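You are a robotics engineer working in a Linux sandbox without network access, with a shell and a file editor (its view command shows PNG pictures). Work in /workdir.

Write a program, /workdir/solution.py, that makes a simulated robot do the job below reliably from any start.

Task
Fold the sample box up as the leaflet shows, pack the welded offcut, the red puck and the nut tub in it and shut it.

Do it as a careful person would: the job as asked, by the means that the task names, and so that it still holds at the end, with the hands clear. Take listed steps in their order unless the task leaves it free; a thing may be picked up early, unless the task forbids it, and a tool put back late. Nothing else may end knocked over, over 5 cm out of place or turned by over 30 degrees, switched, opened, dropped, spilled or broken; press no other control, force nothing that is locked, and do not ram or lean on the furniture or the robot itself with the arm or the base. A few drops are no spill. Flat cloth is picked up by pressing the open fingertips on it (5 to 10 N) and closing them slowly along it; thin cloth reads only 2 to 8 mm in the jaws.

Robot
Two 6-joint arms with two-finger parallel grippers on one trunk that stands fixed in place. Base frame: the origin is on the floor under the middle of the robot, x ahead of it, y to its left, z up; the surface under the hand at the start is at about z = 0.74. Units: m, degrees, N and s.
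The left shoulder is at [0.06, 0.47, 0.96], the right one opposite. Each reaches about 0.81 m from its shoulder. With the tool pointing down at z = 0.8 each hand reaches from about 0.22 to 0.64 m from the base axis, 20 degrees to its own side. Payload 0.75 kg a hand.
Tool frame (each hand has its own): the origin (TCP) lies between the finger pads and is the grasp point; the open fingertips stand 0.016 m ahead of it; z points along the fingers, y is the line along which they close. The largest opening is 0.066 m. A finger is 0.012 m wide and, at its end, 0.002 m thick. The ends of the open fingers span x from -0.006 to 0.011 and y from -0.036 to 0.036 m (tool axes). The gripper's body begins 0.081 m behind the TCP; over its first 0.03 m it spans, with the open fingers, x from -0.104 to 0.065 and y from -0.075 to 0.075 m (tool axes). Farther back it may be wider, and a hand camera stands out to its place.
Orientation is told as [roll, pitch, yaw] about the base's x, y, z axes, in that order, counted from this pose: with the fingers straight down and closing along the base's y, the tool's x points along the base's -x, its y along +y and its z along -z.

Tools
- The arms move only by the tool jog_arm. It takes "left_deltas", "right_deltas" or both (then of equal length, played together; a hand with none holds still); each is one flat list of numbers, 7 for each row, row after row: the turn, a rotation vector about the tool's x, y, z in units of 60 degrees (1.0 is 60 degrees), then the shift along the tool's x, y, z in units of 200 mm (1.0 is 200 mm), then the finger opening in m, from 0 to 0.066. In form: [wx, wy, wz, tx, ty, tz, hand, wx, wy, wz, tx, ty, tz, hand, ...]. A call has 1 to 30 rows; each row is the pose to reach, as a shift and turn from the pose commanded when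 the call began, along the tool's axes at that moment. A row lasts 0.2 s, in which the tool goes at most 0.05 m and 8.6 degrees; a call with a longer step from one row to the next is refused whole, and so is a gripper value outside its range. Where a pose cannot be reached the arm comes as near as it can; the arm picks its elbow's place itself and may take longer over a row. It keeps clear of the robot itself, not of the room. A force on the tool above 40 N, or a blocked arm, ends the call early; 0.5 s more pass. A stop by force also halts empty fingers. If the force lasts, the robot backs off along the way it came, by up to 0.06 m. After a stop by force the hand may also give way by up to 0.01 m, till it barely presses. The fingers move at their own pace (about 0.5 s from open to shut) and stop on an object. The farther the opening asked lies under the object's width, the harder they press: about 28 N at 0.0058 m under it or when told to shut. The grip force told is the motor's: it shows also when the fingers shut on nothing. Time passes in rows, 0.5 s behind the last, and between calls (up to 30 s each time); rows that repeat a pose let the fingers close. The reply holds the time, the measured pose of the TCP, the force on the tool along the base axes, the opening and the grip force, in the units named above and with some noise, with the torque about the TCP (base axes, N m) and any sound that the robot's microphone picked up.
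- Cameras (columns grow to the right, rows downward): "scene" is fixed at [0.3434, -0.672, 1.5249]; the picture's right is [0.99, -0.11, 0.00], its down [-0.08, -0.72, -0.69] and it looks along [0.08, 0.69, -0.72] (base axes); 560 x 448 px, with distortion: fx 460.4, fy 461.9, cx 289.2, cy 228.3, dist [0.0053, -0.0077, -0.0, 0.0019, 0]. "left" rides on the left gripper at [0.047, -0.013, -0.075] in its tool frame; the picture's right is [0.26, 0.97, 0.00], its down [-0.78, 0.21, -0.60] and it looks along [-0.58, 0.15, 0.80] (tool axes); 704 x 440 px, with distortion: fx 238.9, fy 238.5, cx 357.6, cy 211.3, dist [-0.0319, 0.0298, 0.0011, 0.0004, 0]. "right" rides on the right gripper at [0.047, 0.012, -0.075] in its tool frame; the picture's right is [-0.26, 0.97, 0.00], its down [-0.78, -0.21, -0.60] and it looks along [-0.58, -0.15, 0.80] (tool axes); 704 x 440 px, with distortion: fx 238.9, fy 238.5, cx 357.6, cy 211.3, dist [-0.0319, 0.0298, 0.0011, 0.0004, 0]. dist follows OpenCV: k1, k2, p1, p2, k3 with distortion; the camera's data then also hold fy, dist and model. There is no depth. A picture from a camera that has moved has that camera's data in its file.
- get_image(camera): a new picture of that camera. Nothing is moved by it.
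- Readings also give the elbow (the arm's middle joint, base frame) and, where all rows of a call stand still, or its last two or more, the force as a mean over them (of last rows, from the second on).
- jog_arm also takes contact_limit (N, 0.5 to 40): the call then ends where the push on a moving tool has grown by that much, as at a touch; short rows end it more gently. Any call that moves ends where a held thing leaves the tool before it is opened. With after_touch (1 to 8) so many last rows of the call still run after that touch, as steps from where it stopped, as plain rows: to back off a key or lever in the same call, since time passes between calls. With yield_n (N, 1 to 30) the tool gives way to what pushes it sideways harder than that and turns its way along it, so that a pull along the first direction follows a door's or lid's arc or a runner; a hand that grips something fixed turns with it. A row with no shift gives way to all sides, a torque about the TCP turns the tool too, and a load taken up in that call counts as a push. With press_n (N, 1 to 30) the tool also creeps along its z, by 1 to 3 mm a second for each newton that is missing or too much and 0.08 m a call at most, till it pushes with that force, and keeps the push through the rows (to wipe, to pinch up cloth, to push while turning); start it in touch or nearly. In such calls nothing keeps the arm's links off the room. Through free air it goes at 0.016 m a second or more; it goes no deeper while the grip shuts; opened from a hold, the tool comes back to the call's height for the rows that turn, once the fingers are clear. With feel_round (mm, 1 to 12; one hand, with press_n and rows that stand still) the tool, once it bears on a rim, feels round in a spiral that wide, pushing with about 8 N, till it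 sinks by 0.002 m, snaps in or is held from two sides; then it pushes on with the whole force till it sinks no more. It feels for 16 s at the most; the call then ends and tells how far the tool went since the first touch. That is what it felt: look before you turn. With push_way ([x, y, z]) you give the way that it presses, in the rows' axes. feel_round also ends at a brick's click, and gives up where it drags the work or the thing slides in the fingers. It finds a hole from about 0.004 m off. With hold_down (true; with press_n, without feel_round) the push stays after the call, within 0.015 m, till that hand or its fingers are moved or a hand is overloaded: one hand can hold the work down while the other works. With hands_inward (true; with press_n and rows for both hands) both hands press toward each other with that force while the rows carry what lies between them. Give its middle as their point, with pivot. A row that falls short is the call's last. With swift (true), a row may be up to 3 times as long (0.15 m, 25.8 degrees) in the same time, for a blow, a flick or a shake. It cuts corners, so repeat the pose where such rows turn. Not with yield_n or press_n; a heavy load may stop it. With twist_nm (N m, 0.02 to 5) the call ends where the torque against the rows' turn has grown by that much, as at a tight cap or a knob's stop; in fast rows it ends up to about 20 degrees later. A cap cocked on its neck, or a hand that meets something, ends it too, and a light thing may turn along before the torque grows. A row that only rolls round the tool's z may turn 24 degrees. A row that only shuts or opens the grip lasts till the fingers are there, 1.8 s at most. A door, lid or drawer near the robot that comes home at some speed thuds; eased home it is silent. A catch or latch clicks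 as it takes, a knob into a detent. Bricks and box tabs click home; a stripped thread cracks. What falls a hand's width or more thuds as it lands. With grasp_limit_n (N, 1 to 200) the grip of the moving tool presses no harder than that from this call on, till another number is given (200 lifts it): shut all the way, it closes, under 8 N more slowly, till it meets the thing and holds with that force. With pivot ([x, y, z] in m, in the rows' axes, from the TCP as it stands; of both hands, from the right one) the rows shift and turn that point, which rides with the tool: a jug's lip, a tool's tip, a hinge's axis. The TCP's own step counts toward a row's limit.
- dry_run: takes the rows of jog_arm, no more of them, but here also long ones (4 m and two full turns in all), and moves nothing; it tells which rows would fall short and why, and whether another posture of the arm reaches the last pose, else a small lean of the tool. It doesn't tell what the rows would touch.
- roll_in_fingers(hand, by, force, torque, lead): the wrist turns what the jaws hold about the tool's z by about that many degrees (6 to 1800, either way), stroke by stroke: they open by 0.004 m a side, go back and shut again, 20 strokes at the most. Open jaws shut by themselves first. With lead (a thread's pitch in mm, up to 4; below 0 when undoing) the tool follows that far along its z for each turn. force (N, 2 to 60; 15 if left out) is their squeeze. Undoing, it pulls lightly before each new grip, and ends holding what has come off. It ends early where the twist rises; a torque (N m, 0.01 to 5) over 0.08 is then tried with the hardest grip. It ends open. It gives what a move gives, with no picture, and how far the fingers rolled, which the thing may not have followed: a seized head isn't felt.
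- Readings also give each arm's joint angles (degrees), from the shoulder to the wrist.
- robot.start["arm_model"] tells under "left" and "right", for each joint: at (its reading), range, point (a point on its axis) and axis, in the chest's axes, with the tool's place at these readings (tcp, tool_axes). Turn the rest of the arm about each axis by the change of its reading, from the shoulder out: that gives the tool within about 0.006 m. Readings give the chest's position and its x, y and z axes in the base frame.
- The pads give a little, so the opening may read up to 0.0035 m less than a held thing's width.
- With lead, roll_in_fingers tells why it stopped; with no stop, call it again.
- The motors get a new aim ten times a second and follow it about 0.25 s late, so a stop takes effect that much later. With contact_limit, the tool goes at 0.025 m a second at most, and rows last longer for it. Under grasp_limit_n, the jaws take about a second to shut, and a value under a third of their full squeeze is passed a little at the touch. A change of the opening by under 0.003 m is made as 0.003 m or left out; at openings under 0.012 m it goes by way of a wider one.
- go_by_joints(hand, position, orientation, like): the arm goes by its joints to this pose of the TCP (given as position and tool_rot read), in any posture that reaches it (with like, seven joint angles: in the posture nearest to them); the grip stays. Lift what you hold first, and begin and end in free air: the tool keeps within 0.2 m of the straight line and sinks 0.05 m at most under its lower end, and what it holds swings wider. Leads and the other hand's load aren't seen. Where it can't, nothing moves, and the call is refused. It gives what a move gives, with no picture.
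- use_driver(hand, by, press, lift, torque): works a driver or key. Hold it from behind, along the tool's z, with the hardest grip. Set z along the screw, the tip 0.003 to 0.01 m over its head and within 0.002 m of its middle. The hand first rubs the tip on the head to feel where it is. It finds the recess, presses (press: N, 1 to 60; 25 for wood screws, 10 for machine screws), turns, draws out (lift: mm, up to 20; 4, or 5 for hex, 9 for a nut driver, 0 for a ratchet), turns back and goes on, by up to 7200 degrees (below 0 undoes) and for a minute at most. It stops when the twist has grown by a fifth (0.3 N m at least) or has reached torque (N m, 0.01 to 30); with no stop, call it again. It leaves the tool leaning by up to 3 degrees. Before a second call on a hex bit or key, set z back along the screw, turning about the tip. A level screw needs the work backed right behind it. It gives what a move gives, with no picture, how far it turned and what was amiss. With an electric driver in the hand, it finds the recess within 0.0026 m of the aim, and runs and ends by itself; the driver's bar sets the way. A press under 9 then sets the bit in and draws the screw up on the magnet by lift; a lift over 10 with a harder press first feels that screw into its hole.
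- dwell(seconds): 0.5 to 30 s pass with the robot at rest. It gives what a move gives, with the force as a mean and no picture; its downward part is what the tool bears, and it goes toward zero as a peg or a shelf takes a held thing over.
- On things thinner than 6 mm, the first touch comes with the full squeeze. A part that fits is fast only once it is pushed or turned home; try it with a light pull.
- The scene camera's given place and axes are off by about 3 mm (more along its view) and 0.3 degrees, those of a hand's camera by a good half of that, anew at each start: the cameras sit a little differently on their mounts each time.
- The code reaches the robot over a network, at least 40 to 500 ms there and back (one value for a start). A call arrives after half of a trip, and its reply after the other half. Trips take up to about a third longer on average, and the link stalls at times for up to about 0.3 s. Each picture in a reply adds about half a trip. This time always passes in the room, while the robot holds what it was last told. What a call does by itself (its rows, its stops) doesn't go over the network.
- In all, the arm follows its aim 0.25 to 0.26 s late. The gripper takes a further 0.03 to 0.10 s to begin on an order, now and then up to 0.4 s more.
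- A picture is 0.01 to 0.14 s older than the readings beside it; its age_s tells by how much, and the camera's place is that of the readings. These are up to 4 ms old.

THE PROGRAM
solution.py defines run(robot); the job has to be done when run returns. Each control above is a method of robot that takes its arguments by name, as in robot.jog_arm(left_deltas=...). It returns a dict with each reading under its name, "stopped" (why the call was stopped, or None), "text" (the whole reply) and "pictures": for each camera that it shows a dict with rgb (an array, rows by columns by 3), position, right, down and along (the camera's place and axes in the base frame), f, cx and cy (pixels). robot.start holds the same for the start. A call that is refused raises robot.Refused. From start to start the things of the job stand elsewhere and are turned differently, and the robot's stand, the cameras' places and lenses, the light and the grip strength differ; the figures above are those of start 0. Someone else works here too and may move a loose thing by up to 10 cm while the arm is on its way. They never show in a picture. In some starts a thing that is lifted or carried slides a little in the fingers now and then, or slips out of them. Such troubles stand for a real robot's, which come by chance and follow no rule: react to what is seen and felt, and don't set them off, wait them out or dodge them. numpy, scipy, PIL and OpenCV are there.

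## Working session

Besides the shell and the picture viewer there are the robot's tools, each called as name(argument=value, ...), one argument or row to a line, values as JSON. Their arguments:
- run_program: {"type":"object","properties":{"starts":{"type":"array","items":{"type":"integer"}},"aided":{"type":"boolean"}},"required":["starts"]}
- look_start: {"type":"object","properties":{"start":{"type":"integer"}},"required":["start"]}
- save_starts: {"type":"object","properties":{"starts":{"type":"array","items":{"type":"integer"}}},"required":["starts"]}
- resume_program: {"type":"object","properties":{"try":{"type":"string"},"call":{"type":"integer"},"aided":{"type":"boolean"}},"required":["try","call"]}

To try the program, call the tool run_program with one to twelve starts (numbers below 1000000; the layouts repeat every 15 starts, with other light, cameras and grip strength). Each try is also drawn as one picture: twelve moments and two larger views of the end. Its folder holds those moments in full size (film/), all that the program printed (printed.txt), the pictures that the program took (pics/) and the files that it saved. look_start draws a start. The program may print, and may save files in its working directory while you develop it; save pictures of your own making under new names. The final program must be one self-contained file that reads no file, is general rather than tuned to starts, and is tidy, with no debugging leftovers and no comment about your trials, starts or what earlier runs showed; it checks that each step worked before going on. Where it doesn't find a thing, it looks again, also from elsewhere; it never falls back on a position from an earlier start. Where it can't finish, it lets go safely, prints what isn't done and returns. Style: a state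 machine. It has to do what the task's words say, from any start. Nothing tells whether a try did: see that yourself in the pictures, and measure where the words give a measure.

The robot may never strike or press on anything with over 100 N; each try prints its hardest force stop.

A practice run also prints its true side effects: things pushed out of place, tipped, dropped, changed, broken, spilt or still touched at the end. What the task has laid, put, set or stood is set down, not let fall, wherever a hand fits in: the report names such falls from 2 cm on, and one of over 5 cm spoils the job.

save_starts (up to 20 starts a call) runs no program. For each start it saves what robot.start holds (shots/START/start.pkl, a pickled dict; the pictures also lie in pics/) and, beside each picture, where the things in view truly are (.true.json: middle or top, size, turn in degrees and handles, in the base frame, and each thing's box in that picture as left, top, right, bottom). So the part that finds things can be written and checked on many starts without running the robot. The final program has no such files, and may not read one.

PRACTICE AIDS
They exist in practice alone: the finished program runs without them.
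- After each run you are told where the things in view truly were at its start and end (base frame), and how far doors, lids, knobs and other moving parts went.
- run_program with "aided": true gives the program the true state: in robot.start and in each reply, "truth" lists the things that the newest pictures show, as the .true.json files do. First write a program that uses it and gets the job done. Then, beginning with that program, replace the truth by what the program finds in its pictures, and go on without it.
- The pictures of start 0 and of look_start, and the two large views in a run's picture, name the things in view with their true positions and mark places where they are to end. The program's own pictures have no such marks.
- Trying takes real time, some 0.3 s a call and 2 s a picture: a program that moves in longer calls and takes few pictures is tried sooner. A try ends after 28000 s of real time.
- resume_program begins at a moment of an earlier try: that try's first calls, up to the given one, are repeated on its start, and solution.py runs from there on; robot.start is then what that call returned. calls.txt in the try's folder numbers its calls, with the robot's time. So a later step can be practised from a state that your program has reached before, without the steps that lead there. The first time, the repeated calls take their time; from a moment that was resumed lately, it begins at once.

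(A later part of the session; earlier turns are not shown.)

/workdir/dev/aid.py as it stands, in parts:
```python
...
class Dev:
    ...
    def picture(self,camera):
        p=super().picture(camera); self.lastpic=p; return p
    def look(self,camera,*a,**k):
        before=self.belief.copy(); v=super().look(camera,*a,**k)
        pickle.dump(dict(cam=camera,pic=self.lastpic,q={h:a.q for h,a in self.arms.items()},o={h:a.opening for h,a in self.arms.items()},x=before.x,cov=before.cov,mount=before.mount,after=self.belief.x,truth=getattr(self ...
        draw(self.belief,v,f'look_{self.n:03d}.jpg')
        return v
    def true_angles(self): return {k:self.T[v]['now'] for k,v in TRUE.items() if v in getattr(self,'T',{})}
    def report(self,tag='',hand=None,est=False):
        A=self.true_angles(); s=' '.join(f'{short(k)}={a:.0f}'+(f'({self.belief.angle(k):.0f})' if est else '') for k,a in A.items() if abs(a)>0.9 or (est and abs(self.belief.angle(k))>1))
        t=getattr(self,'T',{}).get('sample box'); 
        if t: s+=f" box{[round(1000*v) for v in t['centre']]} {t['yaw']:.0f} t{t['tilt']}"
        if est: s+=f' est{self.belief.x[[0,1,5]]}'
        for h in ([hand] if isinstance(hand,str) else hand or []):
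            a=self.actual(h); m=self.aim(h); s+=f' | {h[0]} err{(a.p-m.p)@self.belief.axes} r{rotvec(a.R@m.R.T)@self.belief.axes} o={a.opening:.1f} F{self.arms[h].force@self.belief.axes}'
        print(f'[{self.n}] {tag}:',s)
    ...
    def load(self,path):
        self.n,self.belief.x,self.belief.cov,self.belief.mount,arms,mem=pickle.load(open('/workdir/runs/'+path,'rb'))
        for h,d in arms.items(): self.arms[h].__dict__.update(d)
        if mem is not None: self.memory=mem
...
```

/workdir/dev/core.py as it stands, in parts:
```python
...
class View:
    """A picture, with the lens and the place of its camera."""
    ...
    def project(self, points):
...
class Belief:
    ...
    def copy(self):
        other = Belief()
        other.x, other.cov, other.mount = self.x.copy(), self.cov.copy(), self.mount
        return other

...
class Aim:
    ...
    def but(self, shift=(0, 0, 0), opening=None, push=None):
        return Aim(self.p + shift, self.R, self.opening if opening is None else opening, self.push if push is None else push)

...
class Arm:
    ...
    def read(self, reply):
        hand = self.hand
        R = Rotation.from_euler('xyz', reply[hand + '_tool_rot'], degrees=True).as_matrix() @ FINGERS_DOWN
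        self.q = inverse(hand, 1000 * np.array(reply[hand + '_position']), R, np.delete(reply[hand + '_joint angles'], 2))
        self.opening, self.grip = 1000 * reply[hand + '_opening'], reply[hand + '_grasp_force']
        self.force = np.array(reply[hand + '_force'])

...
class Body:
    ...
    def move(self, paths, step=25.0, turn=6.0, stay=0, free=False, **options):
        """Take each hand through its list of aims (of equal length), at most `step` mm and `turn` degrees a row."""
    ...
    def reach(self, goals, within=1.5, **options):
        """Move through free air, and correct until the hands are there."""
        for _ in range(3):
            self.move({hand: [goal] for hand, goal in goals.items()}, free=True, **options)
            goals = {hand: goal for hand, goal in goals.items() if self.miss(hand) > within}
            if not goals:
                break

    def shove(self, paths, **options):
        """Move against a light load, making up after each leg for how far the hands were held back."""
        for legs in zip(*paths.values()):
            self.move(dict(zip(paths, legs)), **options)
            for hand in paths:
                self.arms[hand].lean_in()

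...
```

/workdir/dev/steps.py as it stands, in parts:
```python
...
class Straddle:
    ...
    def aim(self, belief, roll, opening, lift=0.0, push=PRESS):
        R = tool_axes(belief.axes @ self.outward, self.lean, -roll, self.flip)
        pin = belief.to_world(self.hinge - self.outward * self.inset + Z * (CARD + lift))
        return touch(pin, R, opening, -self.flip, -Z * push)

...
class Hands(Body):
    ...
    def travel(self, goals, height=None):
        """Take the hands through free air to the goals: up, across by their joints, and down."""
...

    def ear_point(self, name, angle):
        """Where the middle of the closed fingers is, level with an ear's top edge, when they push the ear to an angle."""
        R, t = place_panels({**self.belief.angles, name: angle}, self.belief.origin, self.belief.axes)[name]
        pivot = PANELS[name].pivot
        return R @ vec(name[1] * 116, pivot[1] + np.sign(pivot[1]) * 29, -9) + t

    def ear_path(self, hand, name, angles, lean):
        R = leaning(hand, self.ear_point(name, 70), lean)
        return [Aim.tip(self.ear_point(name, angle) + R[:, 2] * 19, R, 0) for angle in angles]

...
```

```bash
cd /workdir; cat dev/aid.py; echo -----; cat solution.py; echo ----; cat p.sh; cat dev/lg.py dev/mont.py; ls runs | tail -20; cat dev/flat.py
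```

```text
import os,pickle,re,sys
from core import *
import core
np.set_printoptions(precision=1,suppress=True,linewidth=220)
KNOWN=set(['stopped','text','time','chest position','chest axes','truth','pictures','arm_model','taken','stops so far'])
TRUE={'front':'front wall','top':'wall top','inner':'inner wall','back':'back wall','lid':'lid','flap':'lid flap'}
for s,n in ((1,'right'),(-1,'left')):
    TRUE['side',s]=n+' side'; TRUE['front ear',s]=n+' front ear'; TRUE['back ear',s]=n+' back ear'; TRUE['wing',s]=n+' lid wing'
def short(k): return k if isinstance(k,str) else ''.join(w[0] for w in k[0].split()).upper()+'+-'[k[1]<0]
def draw(belief,view,path,scale=1):
    im=cv2.resize(view.rgb.astype(np.uint8)[...,::-1].copy(),None,fx=scale,fy=scale,interpolation=cv2.INTER_CUBIC)
    idx,px,n,_,oc=belief.edges(view,np.zeros((6,STATE_SIZE)))
    for i,p,o in zip(idx,px,oc):
        cv2.circle(im,tuple(int(v) for v in np.round(((p+.5)*scale-.5)*4)),3,((255,0,0) if o else (0,255,255)) if i in view.fitting else (0,0,255),-1,cv2.LINE_AA,2)
    cv2.imwrite(path,im)
class Dev:
    """mixin: logging, truth, saved shots, resume"""
    def call(self,control,**kw):
        r=super().call(control,**kw); self.n=getattr(self,'n',0)+1; self.last=r
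        if r.get('truth'): self.T={t['name'].replace('sample box ',''):t for t in r['truth']}
        ex={k:v for k,v in r.items() if k not in KNOWN and not k.startswith(('left_','right_')) and 'joints allow' not in k}
        if ex or r.get('stopped'): print('   !!',self.n,r.get('stopped'),ex)
        if 'left_force' in r:
            with open('log.pkl','ab') as f: pickle.dump((self.n,control,{h:(a.q,a.sent.copy(),a.way.copy(),a.push,a.force,np.array(r[h+'_wrist_torque']),a.opening,r[h+'_grasp_force'],a.resting) for h,a in self.arms.items()},self.true_angles()),f)
        return r
    def picture(self,camera):
        p=super().picture(camera); self.lastpic=p; return p
    def look(self,camera,*a,**k):
        before=self.belief.copy(); v=super().look(camera,*a,**k)
        pickle.dump(dict(cam=camera,pic=self.lastpic,q={h:a.q for h,a in self.arms.items()},o={h:a.opening for h,a in self.arms.items()},x=before.x,cov=before.cov,mount=before.mount,after=self.belief.x,truth=getattr(self,'T',None)),open(f'look_{self.n:03d}.pkl','wb'))
        draw(self.belief,v,f'look_{self.n:03d}.jpg')
        return v
    def true_angles(self): return {k:self.T[v]['now'] for k,v in TRUE.items() if v in getattr(self,'T',{})}
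    def report(self,tag='',hand=None,est=False):
        A=self.true_angles(); s=' '.join(f'{short(k)}={a:.0f}'+(f'({self.belief.angle(k):.0f})' if est else '') for k,a in A.items() if abs(a)>0.9 or (est and abs(self.belief.angle(k))>1))
        t=getattr(self,'T',{}).get('sample box'); 
        if t: s+=f" box{[round(1000*v) for v in t['centre']]} {t['yaw']:.0f} t{t['tilt']}"
        if est: s+=f' est{self.belief.x[[0,1,5]]}'
        for h in ([hand] if isinstance(hand,str) else hand or []):
            a=self.actual(h); m=self.aim(h); s+=f' | {h[0]} err{(a.p-m.p)@self.belief.axes} r{rotvec(a.R@m.R.T)@self.belief.axes} o={a.opening:.1f} F{self.arms[h].force@self.belief.axes}'
        print(f'[{self.n}] {tag}:',s)
    def seed(self):
        self.n=0; st=self.robot.start; self.T={t['name'].replace('sample box ',''):t for t in st['truth']}
        k=int(re.search(r'start(\d+)',os.getcwd()).group(1))%15
        self.belief.reset([0,1,5],np.load('/workdir/dev/true_start_pose.npy')[k],[3,3,1])
        for h in HANDS: self.belief.mount[h]=calibrate_mount(h,st['pictures'][h],66)
    def save(self):
        pickle.dump((self.n,self.belief.x,self.belief.cov,self.belief.mount,{h:dict(a.__dict__) for h,a in self.arms.items()},getattr(self,'memory',None)),open(f'state_{self.n:03d}.pkl','wb')); print('   saved',self.n)
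    def load(self,path):
        self.n,self.belief.x,self.belief.cov,self.belief.mount,arms,mem=pickle.load(open('/workdir/runs/'+path,'rb'))
        for h,d in arms.items(): self.arms[h].__dict__.update(d)
        if mem is not None: self.memory=mem
class DevBody(Dev,Body): pass
def down(heading,lean=0,spin=0): return rot(Z*heading)@rot(-Y*lean)@FINGERS_DOWN@rot(Z*spin)
def tips(b,h,tag=''):
    a=b.actual(h); o=[]; B=b.belief
    for fi in (-1,1):
        c=B.to_box(np.array([(x,y*fi,0) for x in (-4.8,4.8) for y in (0,2.6)])@a.R.T+a.fingertip(fi))
        o.append(np.r_[B.to_box(a.fingertip(fi))[:2],c[:,2].min()])
    A=' '.join(f'{short(k)}={v:.0f}' for k,v in b.true_angles().items() if abs(v)>0.9)
    t=getattr(b,'T',{}).get('sample box',dict(centre=[],yaw=0))
    print(f'[{b.n}]',tag,o[0],o[1],f"o={a.opening:.1f}/{b.arms[h].aimed_opening:.1f} g={b.arms[h].grip}",'F',b.arms[h].force@B.axes,A,[round(1000*v) for v in t['centre']],t['yaw'])
-----
import sys; sys.path.insert(0,'/workdir/dev')
from aid import *
from steps import *
class D(Dev,Hands): pass
def run(robot):
    try: job(robot)
    except Trouble as e: print('TROUBLE',e)
    print(' '*3000)
def job(robot):
    b=D(robot); b.load('032_start13/state_029.pkl'); B=b.belief
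    h='right'; g='left'; n=('side',1)
    b.let_up(g,4); grip=b.aim(g)
    path=b.swing(grip,n,-np.linspace(0,55,8),0.3)
    print('room',b.room(g,path,np.zeros((0,4))))
    obst=np.r_[b.tilted_points(n,-55),np.concatenate([hand_spheres(g,a) for a in path[::2]+path[-1:]])]
    room,aim=b.plan_pin(h,[vec(91,y,0) for y in (-35,-10,15)],obst); print('pin room',room,aim.R[:,2],B.to_box(aim.fingertip()))
    b.press(h,aim); b.save()
    for a in path[1:]:
        b.move({g:[a]},step=12); b.report('swing',[g,h])
    b.picture('scene')
    b.move({g:path[::-1]},step=15,stay=1); b.report('back',[g,h])
    b.let_up(h,50); B.loosen(4,2); B.expect(n,22,8); b.look(h); b.report('rest',g,True); b.save()
----
#!/bin/bash
# print the printed.txt of the newest N runs
for d in $(ls -d runs/* | tail -${1:-1}); do echo "== $d"; grep -v '^ *$' $d/printed.txt | cut -c1-${2:-230}; done
import sys,pickle; sys.path.insert(0,'/workdir/dev')
from core import *
np.set_printoptions(precision=2,suppress=True,linewidth=220)
def load(run):
    f=open(f'/workdir/runs/{run}/log.pkl','rb'); o=[]
    while True:
        try: o.append(pickle.load(f))
        except EOFError: return o
if __name__=='__main__':
    h=sys.argv[2]
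    for n,c,d,A in load(sys.argv[1]):
        q,sent,way,push,F,T,o,g,rest=d[h]; J=forward(h,q)[2]; tau=(J[:3].T@F/np.radians(1)+J[3:].T@T*1000); sag,band=servo_lag(q)
        print(n,c[:3],'q-sent-sag',(q-sent-sag)[:5],'tau/K',(tau/JOINT_STIFFNESS)[:5],'way',way[:3].round(0),'q-rest',(q-rest)[:3],push[2],g)
import sys,cv2,numpy as np
out=sys.argv[1]; cols=int(sys.argv[2]); sc=float(sys.argv[3]); fs=sys.argv[4:]
ims=[]
for f in fs:
    im=cv2.imread(f); im=cv2.resize(im,None,fx=sc,fy=sc,interpolation=cv2.INTER_AREA if sc<1 else cv2.INTER_CUBIC)
    cv2.putText(im,f.split('/')[-1][:-4],(5,16),0,0.5,(0,255,255),1); ims.append(im)
H=max(i.shape[0] for i in ims);W=max(i.shape[1] for i in ims)
ims=[cv2.copyMakeBorder(i,0,H-i.shape[0],0,W-i.shape[1],0) for i in ims]
while len(ims)%cols: ims.append(ims[0]*0)
cv2.imwrite(out,np.vstack([np.hstack(ims[i:i+cols]) for i in range(0,len(ims),cols)]))
014_start13
015_start13
016_start13
017_start13
018_start13
019_start13
020_start13
021_start13
022_start13
023_start13
024_start13
025_start13
026_start13
027_start13
028_start13
029_start13
030_start13
031_start13
032_start13
033_start13
from cam import *
from scipy.ndimage import map_coordinates
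HALF=np.array([(0,232.3),(63,232.3),(74,204.2),(79.7,204.2),(79.7,197.3),(108,186.3),(108,134.9),(102,123.3),(96.4,114.1),(91,108.1),(85,104.1),(79.7,102.9),
 (79.7,97.2),(84,97.2),(84,59),(87,56.4),(87,100.6),(109,100.6),(119,80.4),(119,56.4),(121,56.4),(121,-56.2),(119,-56.2),(119,-83),(109,-103.2),(87,-103.2),(87,-56.2),(85.5,-62),(85.5,-96.5),(81.2,-96.5),(81.2,-103.2),(78.5,-138.2),(63,-138.2),(61.6,-141.2),(30,-141.2),(28.6,-138.2),(0,-138.2)],float)
def outline(half=HALF,step=4):
    P=[];N=[];I=[]
    for i,(a,b) in enumerate(zip(half[:-1],half[1:])):
        L=np.linalg.norm(b-a)
        if L<9 or i in(13,15,25,27): continue
        t=(b-a)/L; n=np.array([-t[1],t[0]])
        for s in np.linspace(2.5,L-2.5,max(2,int(L/step))):
            for m in (1,-1): P.append((a+t*s)*[m,1]); N.append(n*[m,1]); I.append((i,s/L,m))
    return np.array(P)/1000,np.array(N),I
def cardness(rgb):
    f=rgb.astype(np.float32); return (f[...,0]-f[...,1]), f.max(-1)
def measure(cam,R,p,c,Rb,P,N,rng,img):
    D,V=img
    W=np.c_[P,np.zeros(len(P))]@Rb.T+[c[0],c[1],0.743]; Nw=np.c_[N,np.zeros(len(P))]@Rb.T
    W[((p-W)*Nw).sum(1)>0,2]=0.740
    uv=cam.project(W,R,p); T=np.cross([0,0,1],Nw); t=cam.project(W+T*1e-3,R,p)-uv; t/=np.linalg.norm(t,axis=1)[:,None]+1e-9
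    n=np.c_[t[:,1],-t[:,0]]; n*=np.sign(((cam.project(W+Nw*1e-3,R,p)-uv)*n).sum(1))[:,None]
    s=np.arange(-rng-3,rng+3.01,.5); S=uv[:,None]+s[None,:,None]*n[:,None]
    d=map_coordinates(D,[S[...,1],S[...,0]],order=1,cval=np.nan); v=map_coordinates(V,[S[...,1],S[...,0]],order=1,cval=0)
    out=np.full(len(P),np.nan)
    for k in range(len(P)):
        g=d[k,:-10]-d[k,10:]; ok=(d[k,:-10]>10)&(d[k,10:]<-8)
        if not ok.any(): continue
        g=np.where(ok,g-0.3*abs(s[5:-5]),-1); j=int(np.argmax(g)); seg=d[k,j:j+11]
        lvl=(seg[0]+seg[-1])/2; q=np.nonzero((seg[:-1]>=lvl)&(seg[1:]<lvl))[0]
        if len(q): q=q[0]; out[k]=s[j+q]+.5*(seg[q]-lvl)/(seg[q]-seg[q+1])
    ok=np.isfinite(out)&(((W-p)@R)[:,2]>0.03)
    return W,uv+n*np.nan_to_num(out)[:,None],n,ok
def fit_cam(cam,c,Rb,half=HALF):
    from scipy.optimize import least_squares
    P,N,I=outline(half); img=cardness(cam.rgb); R,p=cam.R,cam.p
    for rng,fs in((25,6),(15,3),(8,1.5),(4,.5),(3,.3)):
        W,q,n,ok=measure(cam,R,p,c,Rb,P,N,rng,img)
        def f(x): return np.r_[((cam.project(W[ok],Rot.from_rotvec(x[:3]).as_matrix()@R,p+x[3:])-q[ok])*n[ok]).sum(1),x[:3]*3,x[3:]*10]
        r=least_squares(f,np.zeros(6),loss='cauchy',f_scale=fs,x_scale=[.01]*3+[.001]*3); R=Rot.from_rotvec(r.x[:3]).as_matrix()@R; p=p+r.x[3:]
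    return R,p,(W,q,n,ok,I),np.median(abs(r.fun[:-6]))
```

View /workdir/start0/pics/000_scene.png

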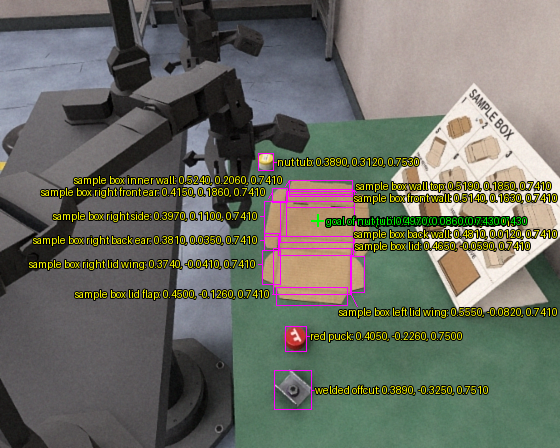

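```bash
cd /workdir; python3 - <<'E'
import re
s=open('dev/steps.py').read()
s=s.replace("def ear_point(self, name, angle):","def ear_point(self, name, angle, face=-1):").replace("* 29, -9) + t","* 29, 1.5 + 10.5 * face) + t")
s=s.replace("def ear_path(self, hand, name, angles, lean):","def ear_path(self, hand, name, angles, lean, face=-1):").replace("self.ear_point(name, angle) + R[:, 2] * 19","self.ear_point(name, angle, face) + R[:, 2] * 19")
open('dev/steps.py','w').write(s)
E
cat > solution.py <<'E'
import sys; sys.path.insert(0,'/workdir/dev')
from aid import *
from steps import *
class D(Dev,Hands): pass
def run(robot):
    try: job(robot)
    except Trouble as e: print('TROUBLE',e)
    print(' '*3000)
def job(robot):
    b=D(robot); b.load('033_start13/state_046.pkl'); B=b.belief
    h='right'; g='left'; n=('front ear',-1)
    b.move({g:[b.aim(g).but(-Z*4),b.aim(g).but(-Z*4,push=-Z*15)]},stay=1); b.report('hold',g,True)
    lean=15
    P=lambda a: b.ear_path(h,n,a,lean,1)
    b.travel({h:P([100])[0].but(Z*40)}); b.look(h)
    b.reach({h:P([100])[0]},within=3,step=15); b.report('in',h,True)
    for a0,a1 in ((100,40),(40,10),(10,-15),(-15,-45)):
        b.shove({h:[P(np.linspace(a0,a1,4)[1:])]},step=8,stay=1); b.report(f'pushed {a1}',h); print(b.true_angles()[n])
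        b.arms[h].lead*=0
        b.move({h:P(np.linspace(a1,75,4)[1:])},step=10,stay=2); b.report('rest',h); print(b.true_angles()[n])
        b.move({h:P(np.linspace(75,a1+30,3)[1:])},step=10)
    b.picture('scene')
E
grep -n "" runs/033_start13/calls.txt | tail -3
```

```text
44:44 74.1 s jog_arm
45:45 76.7 s jog_arm
46:46 76.8 s get_image
```

resume_program(
  try="033_start13",
  call=46,
  aided=true,
)

```text
start 13: the program ran to its end; ended at 104 s after 17 calls; force stops 0; side effects: labbox left side is still touched; labbox left front ear is still touched; picture: runs/034_start13/film.png
truly, at the start (base frame, m): sample box middle [0.418, -0.005, 0.741], turned -11.0 degrees; welded offcut middle [0.452, -0.307, 0.751], turned 140.0 degrees; sample box inside top [0.418, -0.003, 0.743], turned -11.0 degrees; red puck middle [0.405, -0.23, 0.75], turned -86.0 degrees; nut tub middle [0.454, 0.294, 0.753], turned -41.0 degrees; sample box left back ear middle [0.333, 0.091, 0.741], turned to 0.0 degrees (shut 90.0, open 0.0); sample box left lid wing middle [0.357, 0.163, 0.741], turned to 0.0 degrees (shut 90.0, open 0.0); sample box left side middle [0.317, 0.015, 0.741], turned to 0.0 degrees (shut 90.0, open 0.0); sample box back wall middle [0.433, 0.071, 0.741], turned to -0.0 degrees (shut 90.0, open 0.0); sample box inner wall middle [0.394, -0.124, 0.741], turned to 0.0 degrees (shut 90.0, open 0.0); sample box lid middle [0.447, 0.142, 0.741], turned to -0.0 degrees (shut 90.0, open 0.0); sample box wall top middle [0.398, -0.103, 0.741], turned to -0.0 degrees (shut 90.0, open 0.0); sample box front wall middle [0.402, -0.081, 0.741], turned to -0.0 degrees (shut 90.0, open 0.0); sample box lid flap middle [0.461,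 0.209, 0.741], turned to 0.0 degrees (shut 90.0, open 0.0); sample box left front ear middle [0.302, -0.062, 0.741], turned to 0.0 degrees (shut 90.0, open 0.0); sample box right front ear middle [0.503, -0.102, 0.741], turned to -0.0 degrees (shut 90.0, open 0.0)
truly, at the end (base frame, m): sample box middle [0.417, -0.005, 0.741], turned -11.0 degrees; welded offcut middle [0.452, -0.307, 0.751], turned 140.0 degrees; sample box inside top [0.418, -0.003, 0.743], turned -11.0 degrees; red puck middle [0.405, -0.23, 0.75], turned -86.0 degrees; sample box left front ear middle [0.313, -0.063, 0.76], turned to -16.0 degrees (shut 90.0, open 0.0); sample box left back ear middle [0.35, 0.087, 0.76], turned to 0.5 degrees (shut 90.0, open 0.0); sample box left side middle [0.335, 0.012, 0.76], turned to 89.4 degrees (shut 90.0, open 0.0); sample box front wall middle [0.402, -0.081, 0.742], turned to 1.2 degrees (shut 90.0, open 0.0); sample box wall top middle [0.398, -0.103, 0.742], turned to 0.0 degrees (shut 90.0, open 0.0); sample box inner wall middle [0.393, -0.124, 0.743], turned to -0.0 degrees (shut 90.0, open 0.0); sample box back wall middle [0.433, 0.071, 0.742], turned to 0.1 degrees (shut 90.0, open 0.0); sample box left lid wing middle [0.356, 0.163, 0.742], turned to 0.0 degrees (shut 90.0, open 0.0); sample box lid middle [0.447, 0.142, 0.742], turned to 0.4 degrees (shut 90.0, open 0.0); sample box right front ear middle [0.501, -0.102, 0.747], turned to 1.3 degrees (shut 90.0, open 0.0); sample box right back ear middle [0.532, 0.051, 0.747], turned to 0.1 degrees (shut 90.0, open 0.0); sample box right side middle [0.517, -0.025, 0.747], turned to 17.3 degrees (shut 90.0, open 0.0)
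truly, parts that move: sample box left back ear turns from 90 (shut) to 0 (open) degrees: 0 at the start, -0.1 to 2.3 on the way, 0.5 at the end; sample box left lid wing turns from 90 (shut) to 0 (open) degrees: 0 at the start, 0 to 0 on the way, 0 at the end; sample box left side turns from 90 (shut) to 0 (open) degrees: 0 at the start, 0 to 89.6 on the way, 89.4 at the end; sample box back wall turns from 90 (shut) to 0 (open) degrees: -0 at the start, -0 to 4.7 on the way, 0.1 at the end; sample box inner wall turns from 90 (shut) to 0 (open) degrees: 0 at the start, 0 to 0 on the way, -0 at the end; sample box lid turns from 90 (shut) to 0 (open) degrees: -0 at the start, -0 to 5.2 on the way, 0.4 at the end; sample box wall top turns from 90 (shut) to 0 (open) degrees: -0 at the start, -0 to -0 on the way, 0 at the end; sample box front wall turns from 90 (shut) to 0 (open) degrees: -0 at the start, -0 to 3.1 on the way, 1.2 at the end
```

```bash
cd /workdir; ./p.sh
```

```text
== runs/034_start13
[47] hold: front=1(-0) S+=17(18) FE+=1(0) S-=90(90) box[417, -5, 741] -11 t0 est[415.7  -5.5 -12. ] | l err[-0.  -1.1  3.1] r[-0.3 -0.4 -0.2] o=1.8 F[-1.7  2.6 14.5]
[50] in: front=1(-0) S+=17(19) FE+=1(0) S-=90(88) box[417, -5, 741] -11 t0 est[416.4  -4.9 -12.1] | r err[ 1.6 -0.5  0.6] r[-0.1  0.1  0.1] o=0.0 F[0.9 3.4 3.8]
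[51] pushed 40: front=1 S+=17 FE+=1 S-=90 box[417, -5, 741] -11 t0 | r err[0.9 0.  0.3] r[ 0.3 -0.2  0.1] o=0.0 F[ 5.5 14.7 -6.7]
-0.7
[52] rest: front=1 S+=17 FE+=1 S-=90 box[417, -5, 741] -11 t0 | r err[ 1.7 -0.6 -0.3] r[ 0.  -0.1 -0.5] o=0.0 F[ -5.  -12.7   3.2]
-0.7
[54] pushed 10: front=1 S+=17 FE+=1 S-=90 box[417, -5, 741] -11 t0 | r err[2.7 0.  0.4] r[ 0.2 -0.1 -0.2] o=0.0 F[ 4.5 13.3 -6.9]
-0.7
[55] rest: front=1 S+=17 FE+=1 S-=90 box[417, -5, 741] -11 t0 | r err[ 2.6 -0.6  0.3] r[ 0.1 -0.1 -0.1] o=0.0 F[ -4.4 -13.1   3. ]
-0.7
[57] pushed -15: front=1 S+=17 FE+=1 S-=90 FE-=-13 box[417, -5, 741] -11 t0 | r err[4.5 0.2 1.4] r[ 0.3 -0.3 -0.5] o=0.0 F[ 5.9 12.6 -5.2]
-12.6
[58] rest: front=1 S+=17 FE+=1 S-=90 FE-=-2 box[417, -5, 741] -11 t0 | r err[ 2.6  0.6 -0.2] r[ 0.   0.  -0.4] o=0.0 F[ -4.5 -13.2   2.9]
-2.2
[60] pushed -45: front=1 S+=17 FE+=1 S-=89 FE-=-34 box[417, -5, 741] -11 t0 | r err[ 9.1 -0.5  1.9] r[ 0.6 -0.5 -1.1] o=0.0 F[ 5.3  9.7 -4. ]
-33.6
[61] rest: front=1 S+=17 FE+=1 S-=89 FE-=-14 box[417, -5, 741] -11 t0 | r err[2. 0. 0.] r[ 0.  -0.1 -0.2] o=0.0 F[ -4.5 -12.9   1.9]
-14.0
```

```bash
cd /workdir
python3 - <<'E'
import pickle,json,glob,sys
sys.path.insert(0,'dev')
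from core import *
np.set_printoptions(precision=0,suppress=True,linewidth=200)
P=np.load('dev/true_start_pose.npy')
for k in range(15):
    st=pickle.load(open(f'shots/{k}/start.pkl','rb'))
    v=View(st['pictures']['scene'])
    # rectified top view of the scene camera
    xs=np.arange(900,100,-2.5); ys=np.arange(600,-700,-2.5)
    G=np.stack(np.meshgrid(xs,ys,indexing='ij'),-1); G=np.dstack([G,np.full(G.shape[:2],740.)])
    px=v.project(G).astype(np.float32)
    im=cv2.remap(v.rgb.astype(np.uint8),px[...,0],px[...,1],cv2.INTER_LINEAR)[...,::-1].copy()
    for x in (300,400,500,600): cv2.line(im,(0,int((900-x)/2.5)),(15,int((900-x)/2.5)),(255,255,255),1); cv2.circle(im,(240,int((900-x)/2.5)),2,(255,0,255),-1)
    cv2.imwrite(f'v/L{k:02d}.png',im)
E
python3 dev/mont.py v/layouts.png 3 0.95 v/L0*.png v/L1*.png
```

```text
(no output)
```

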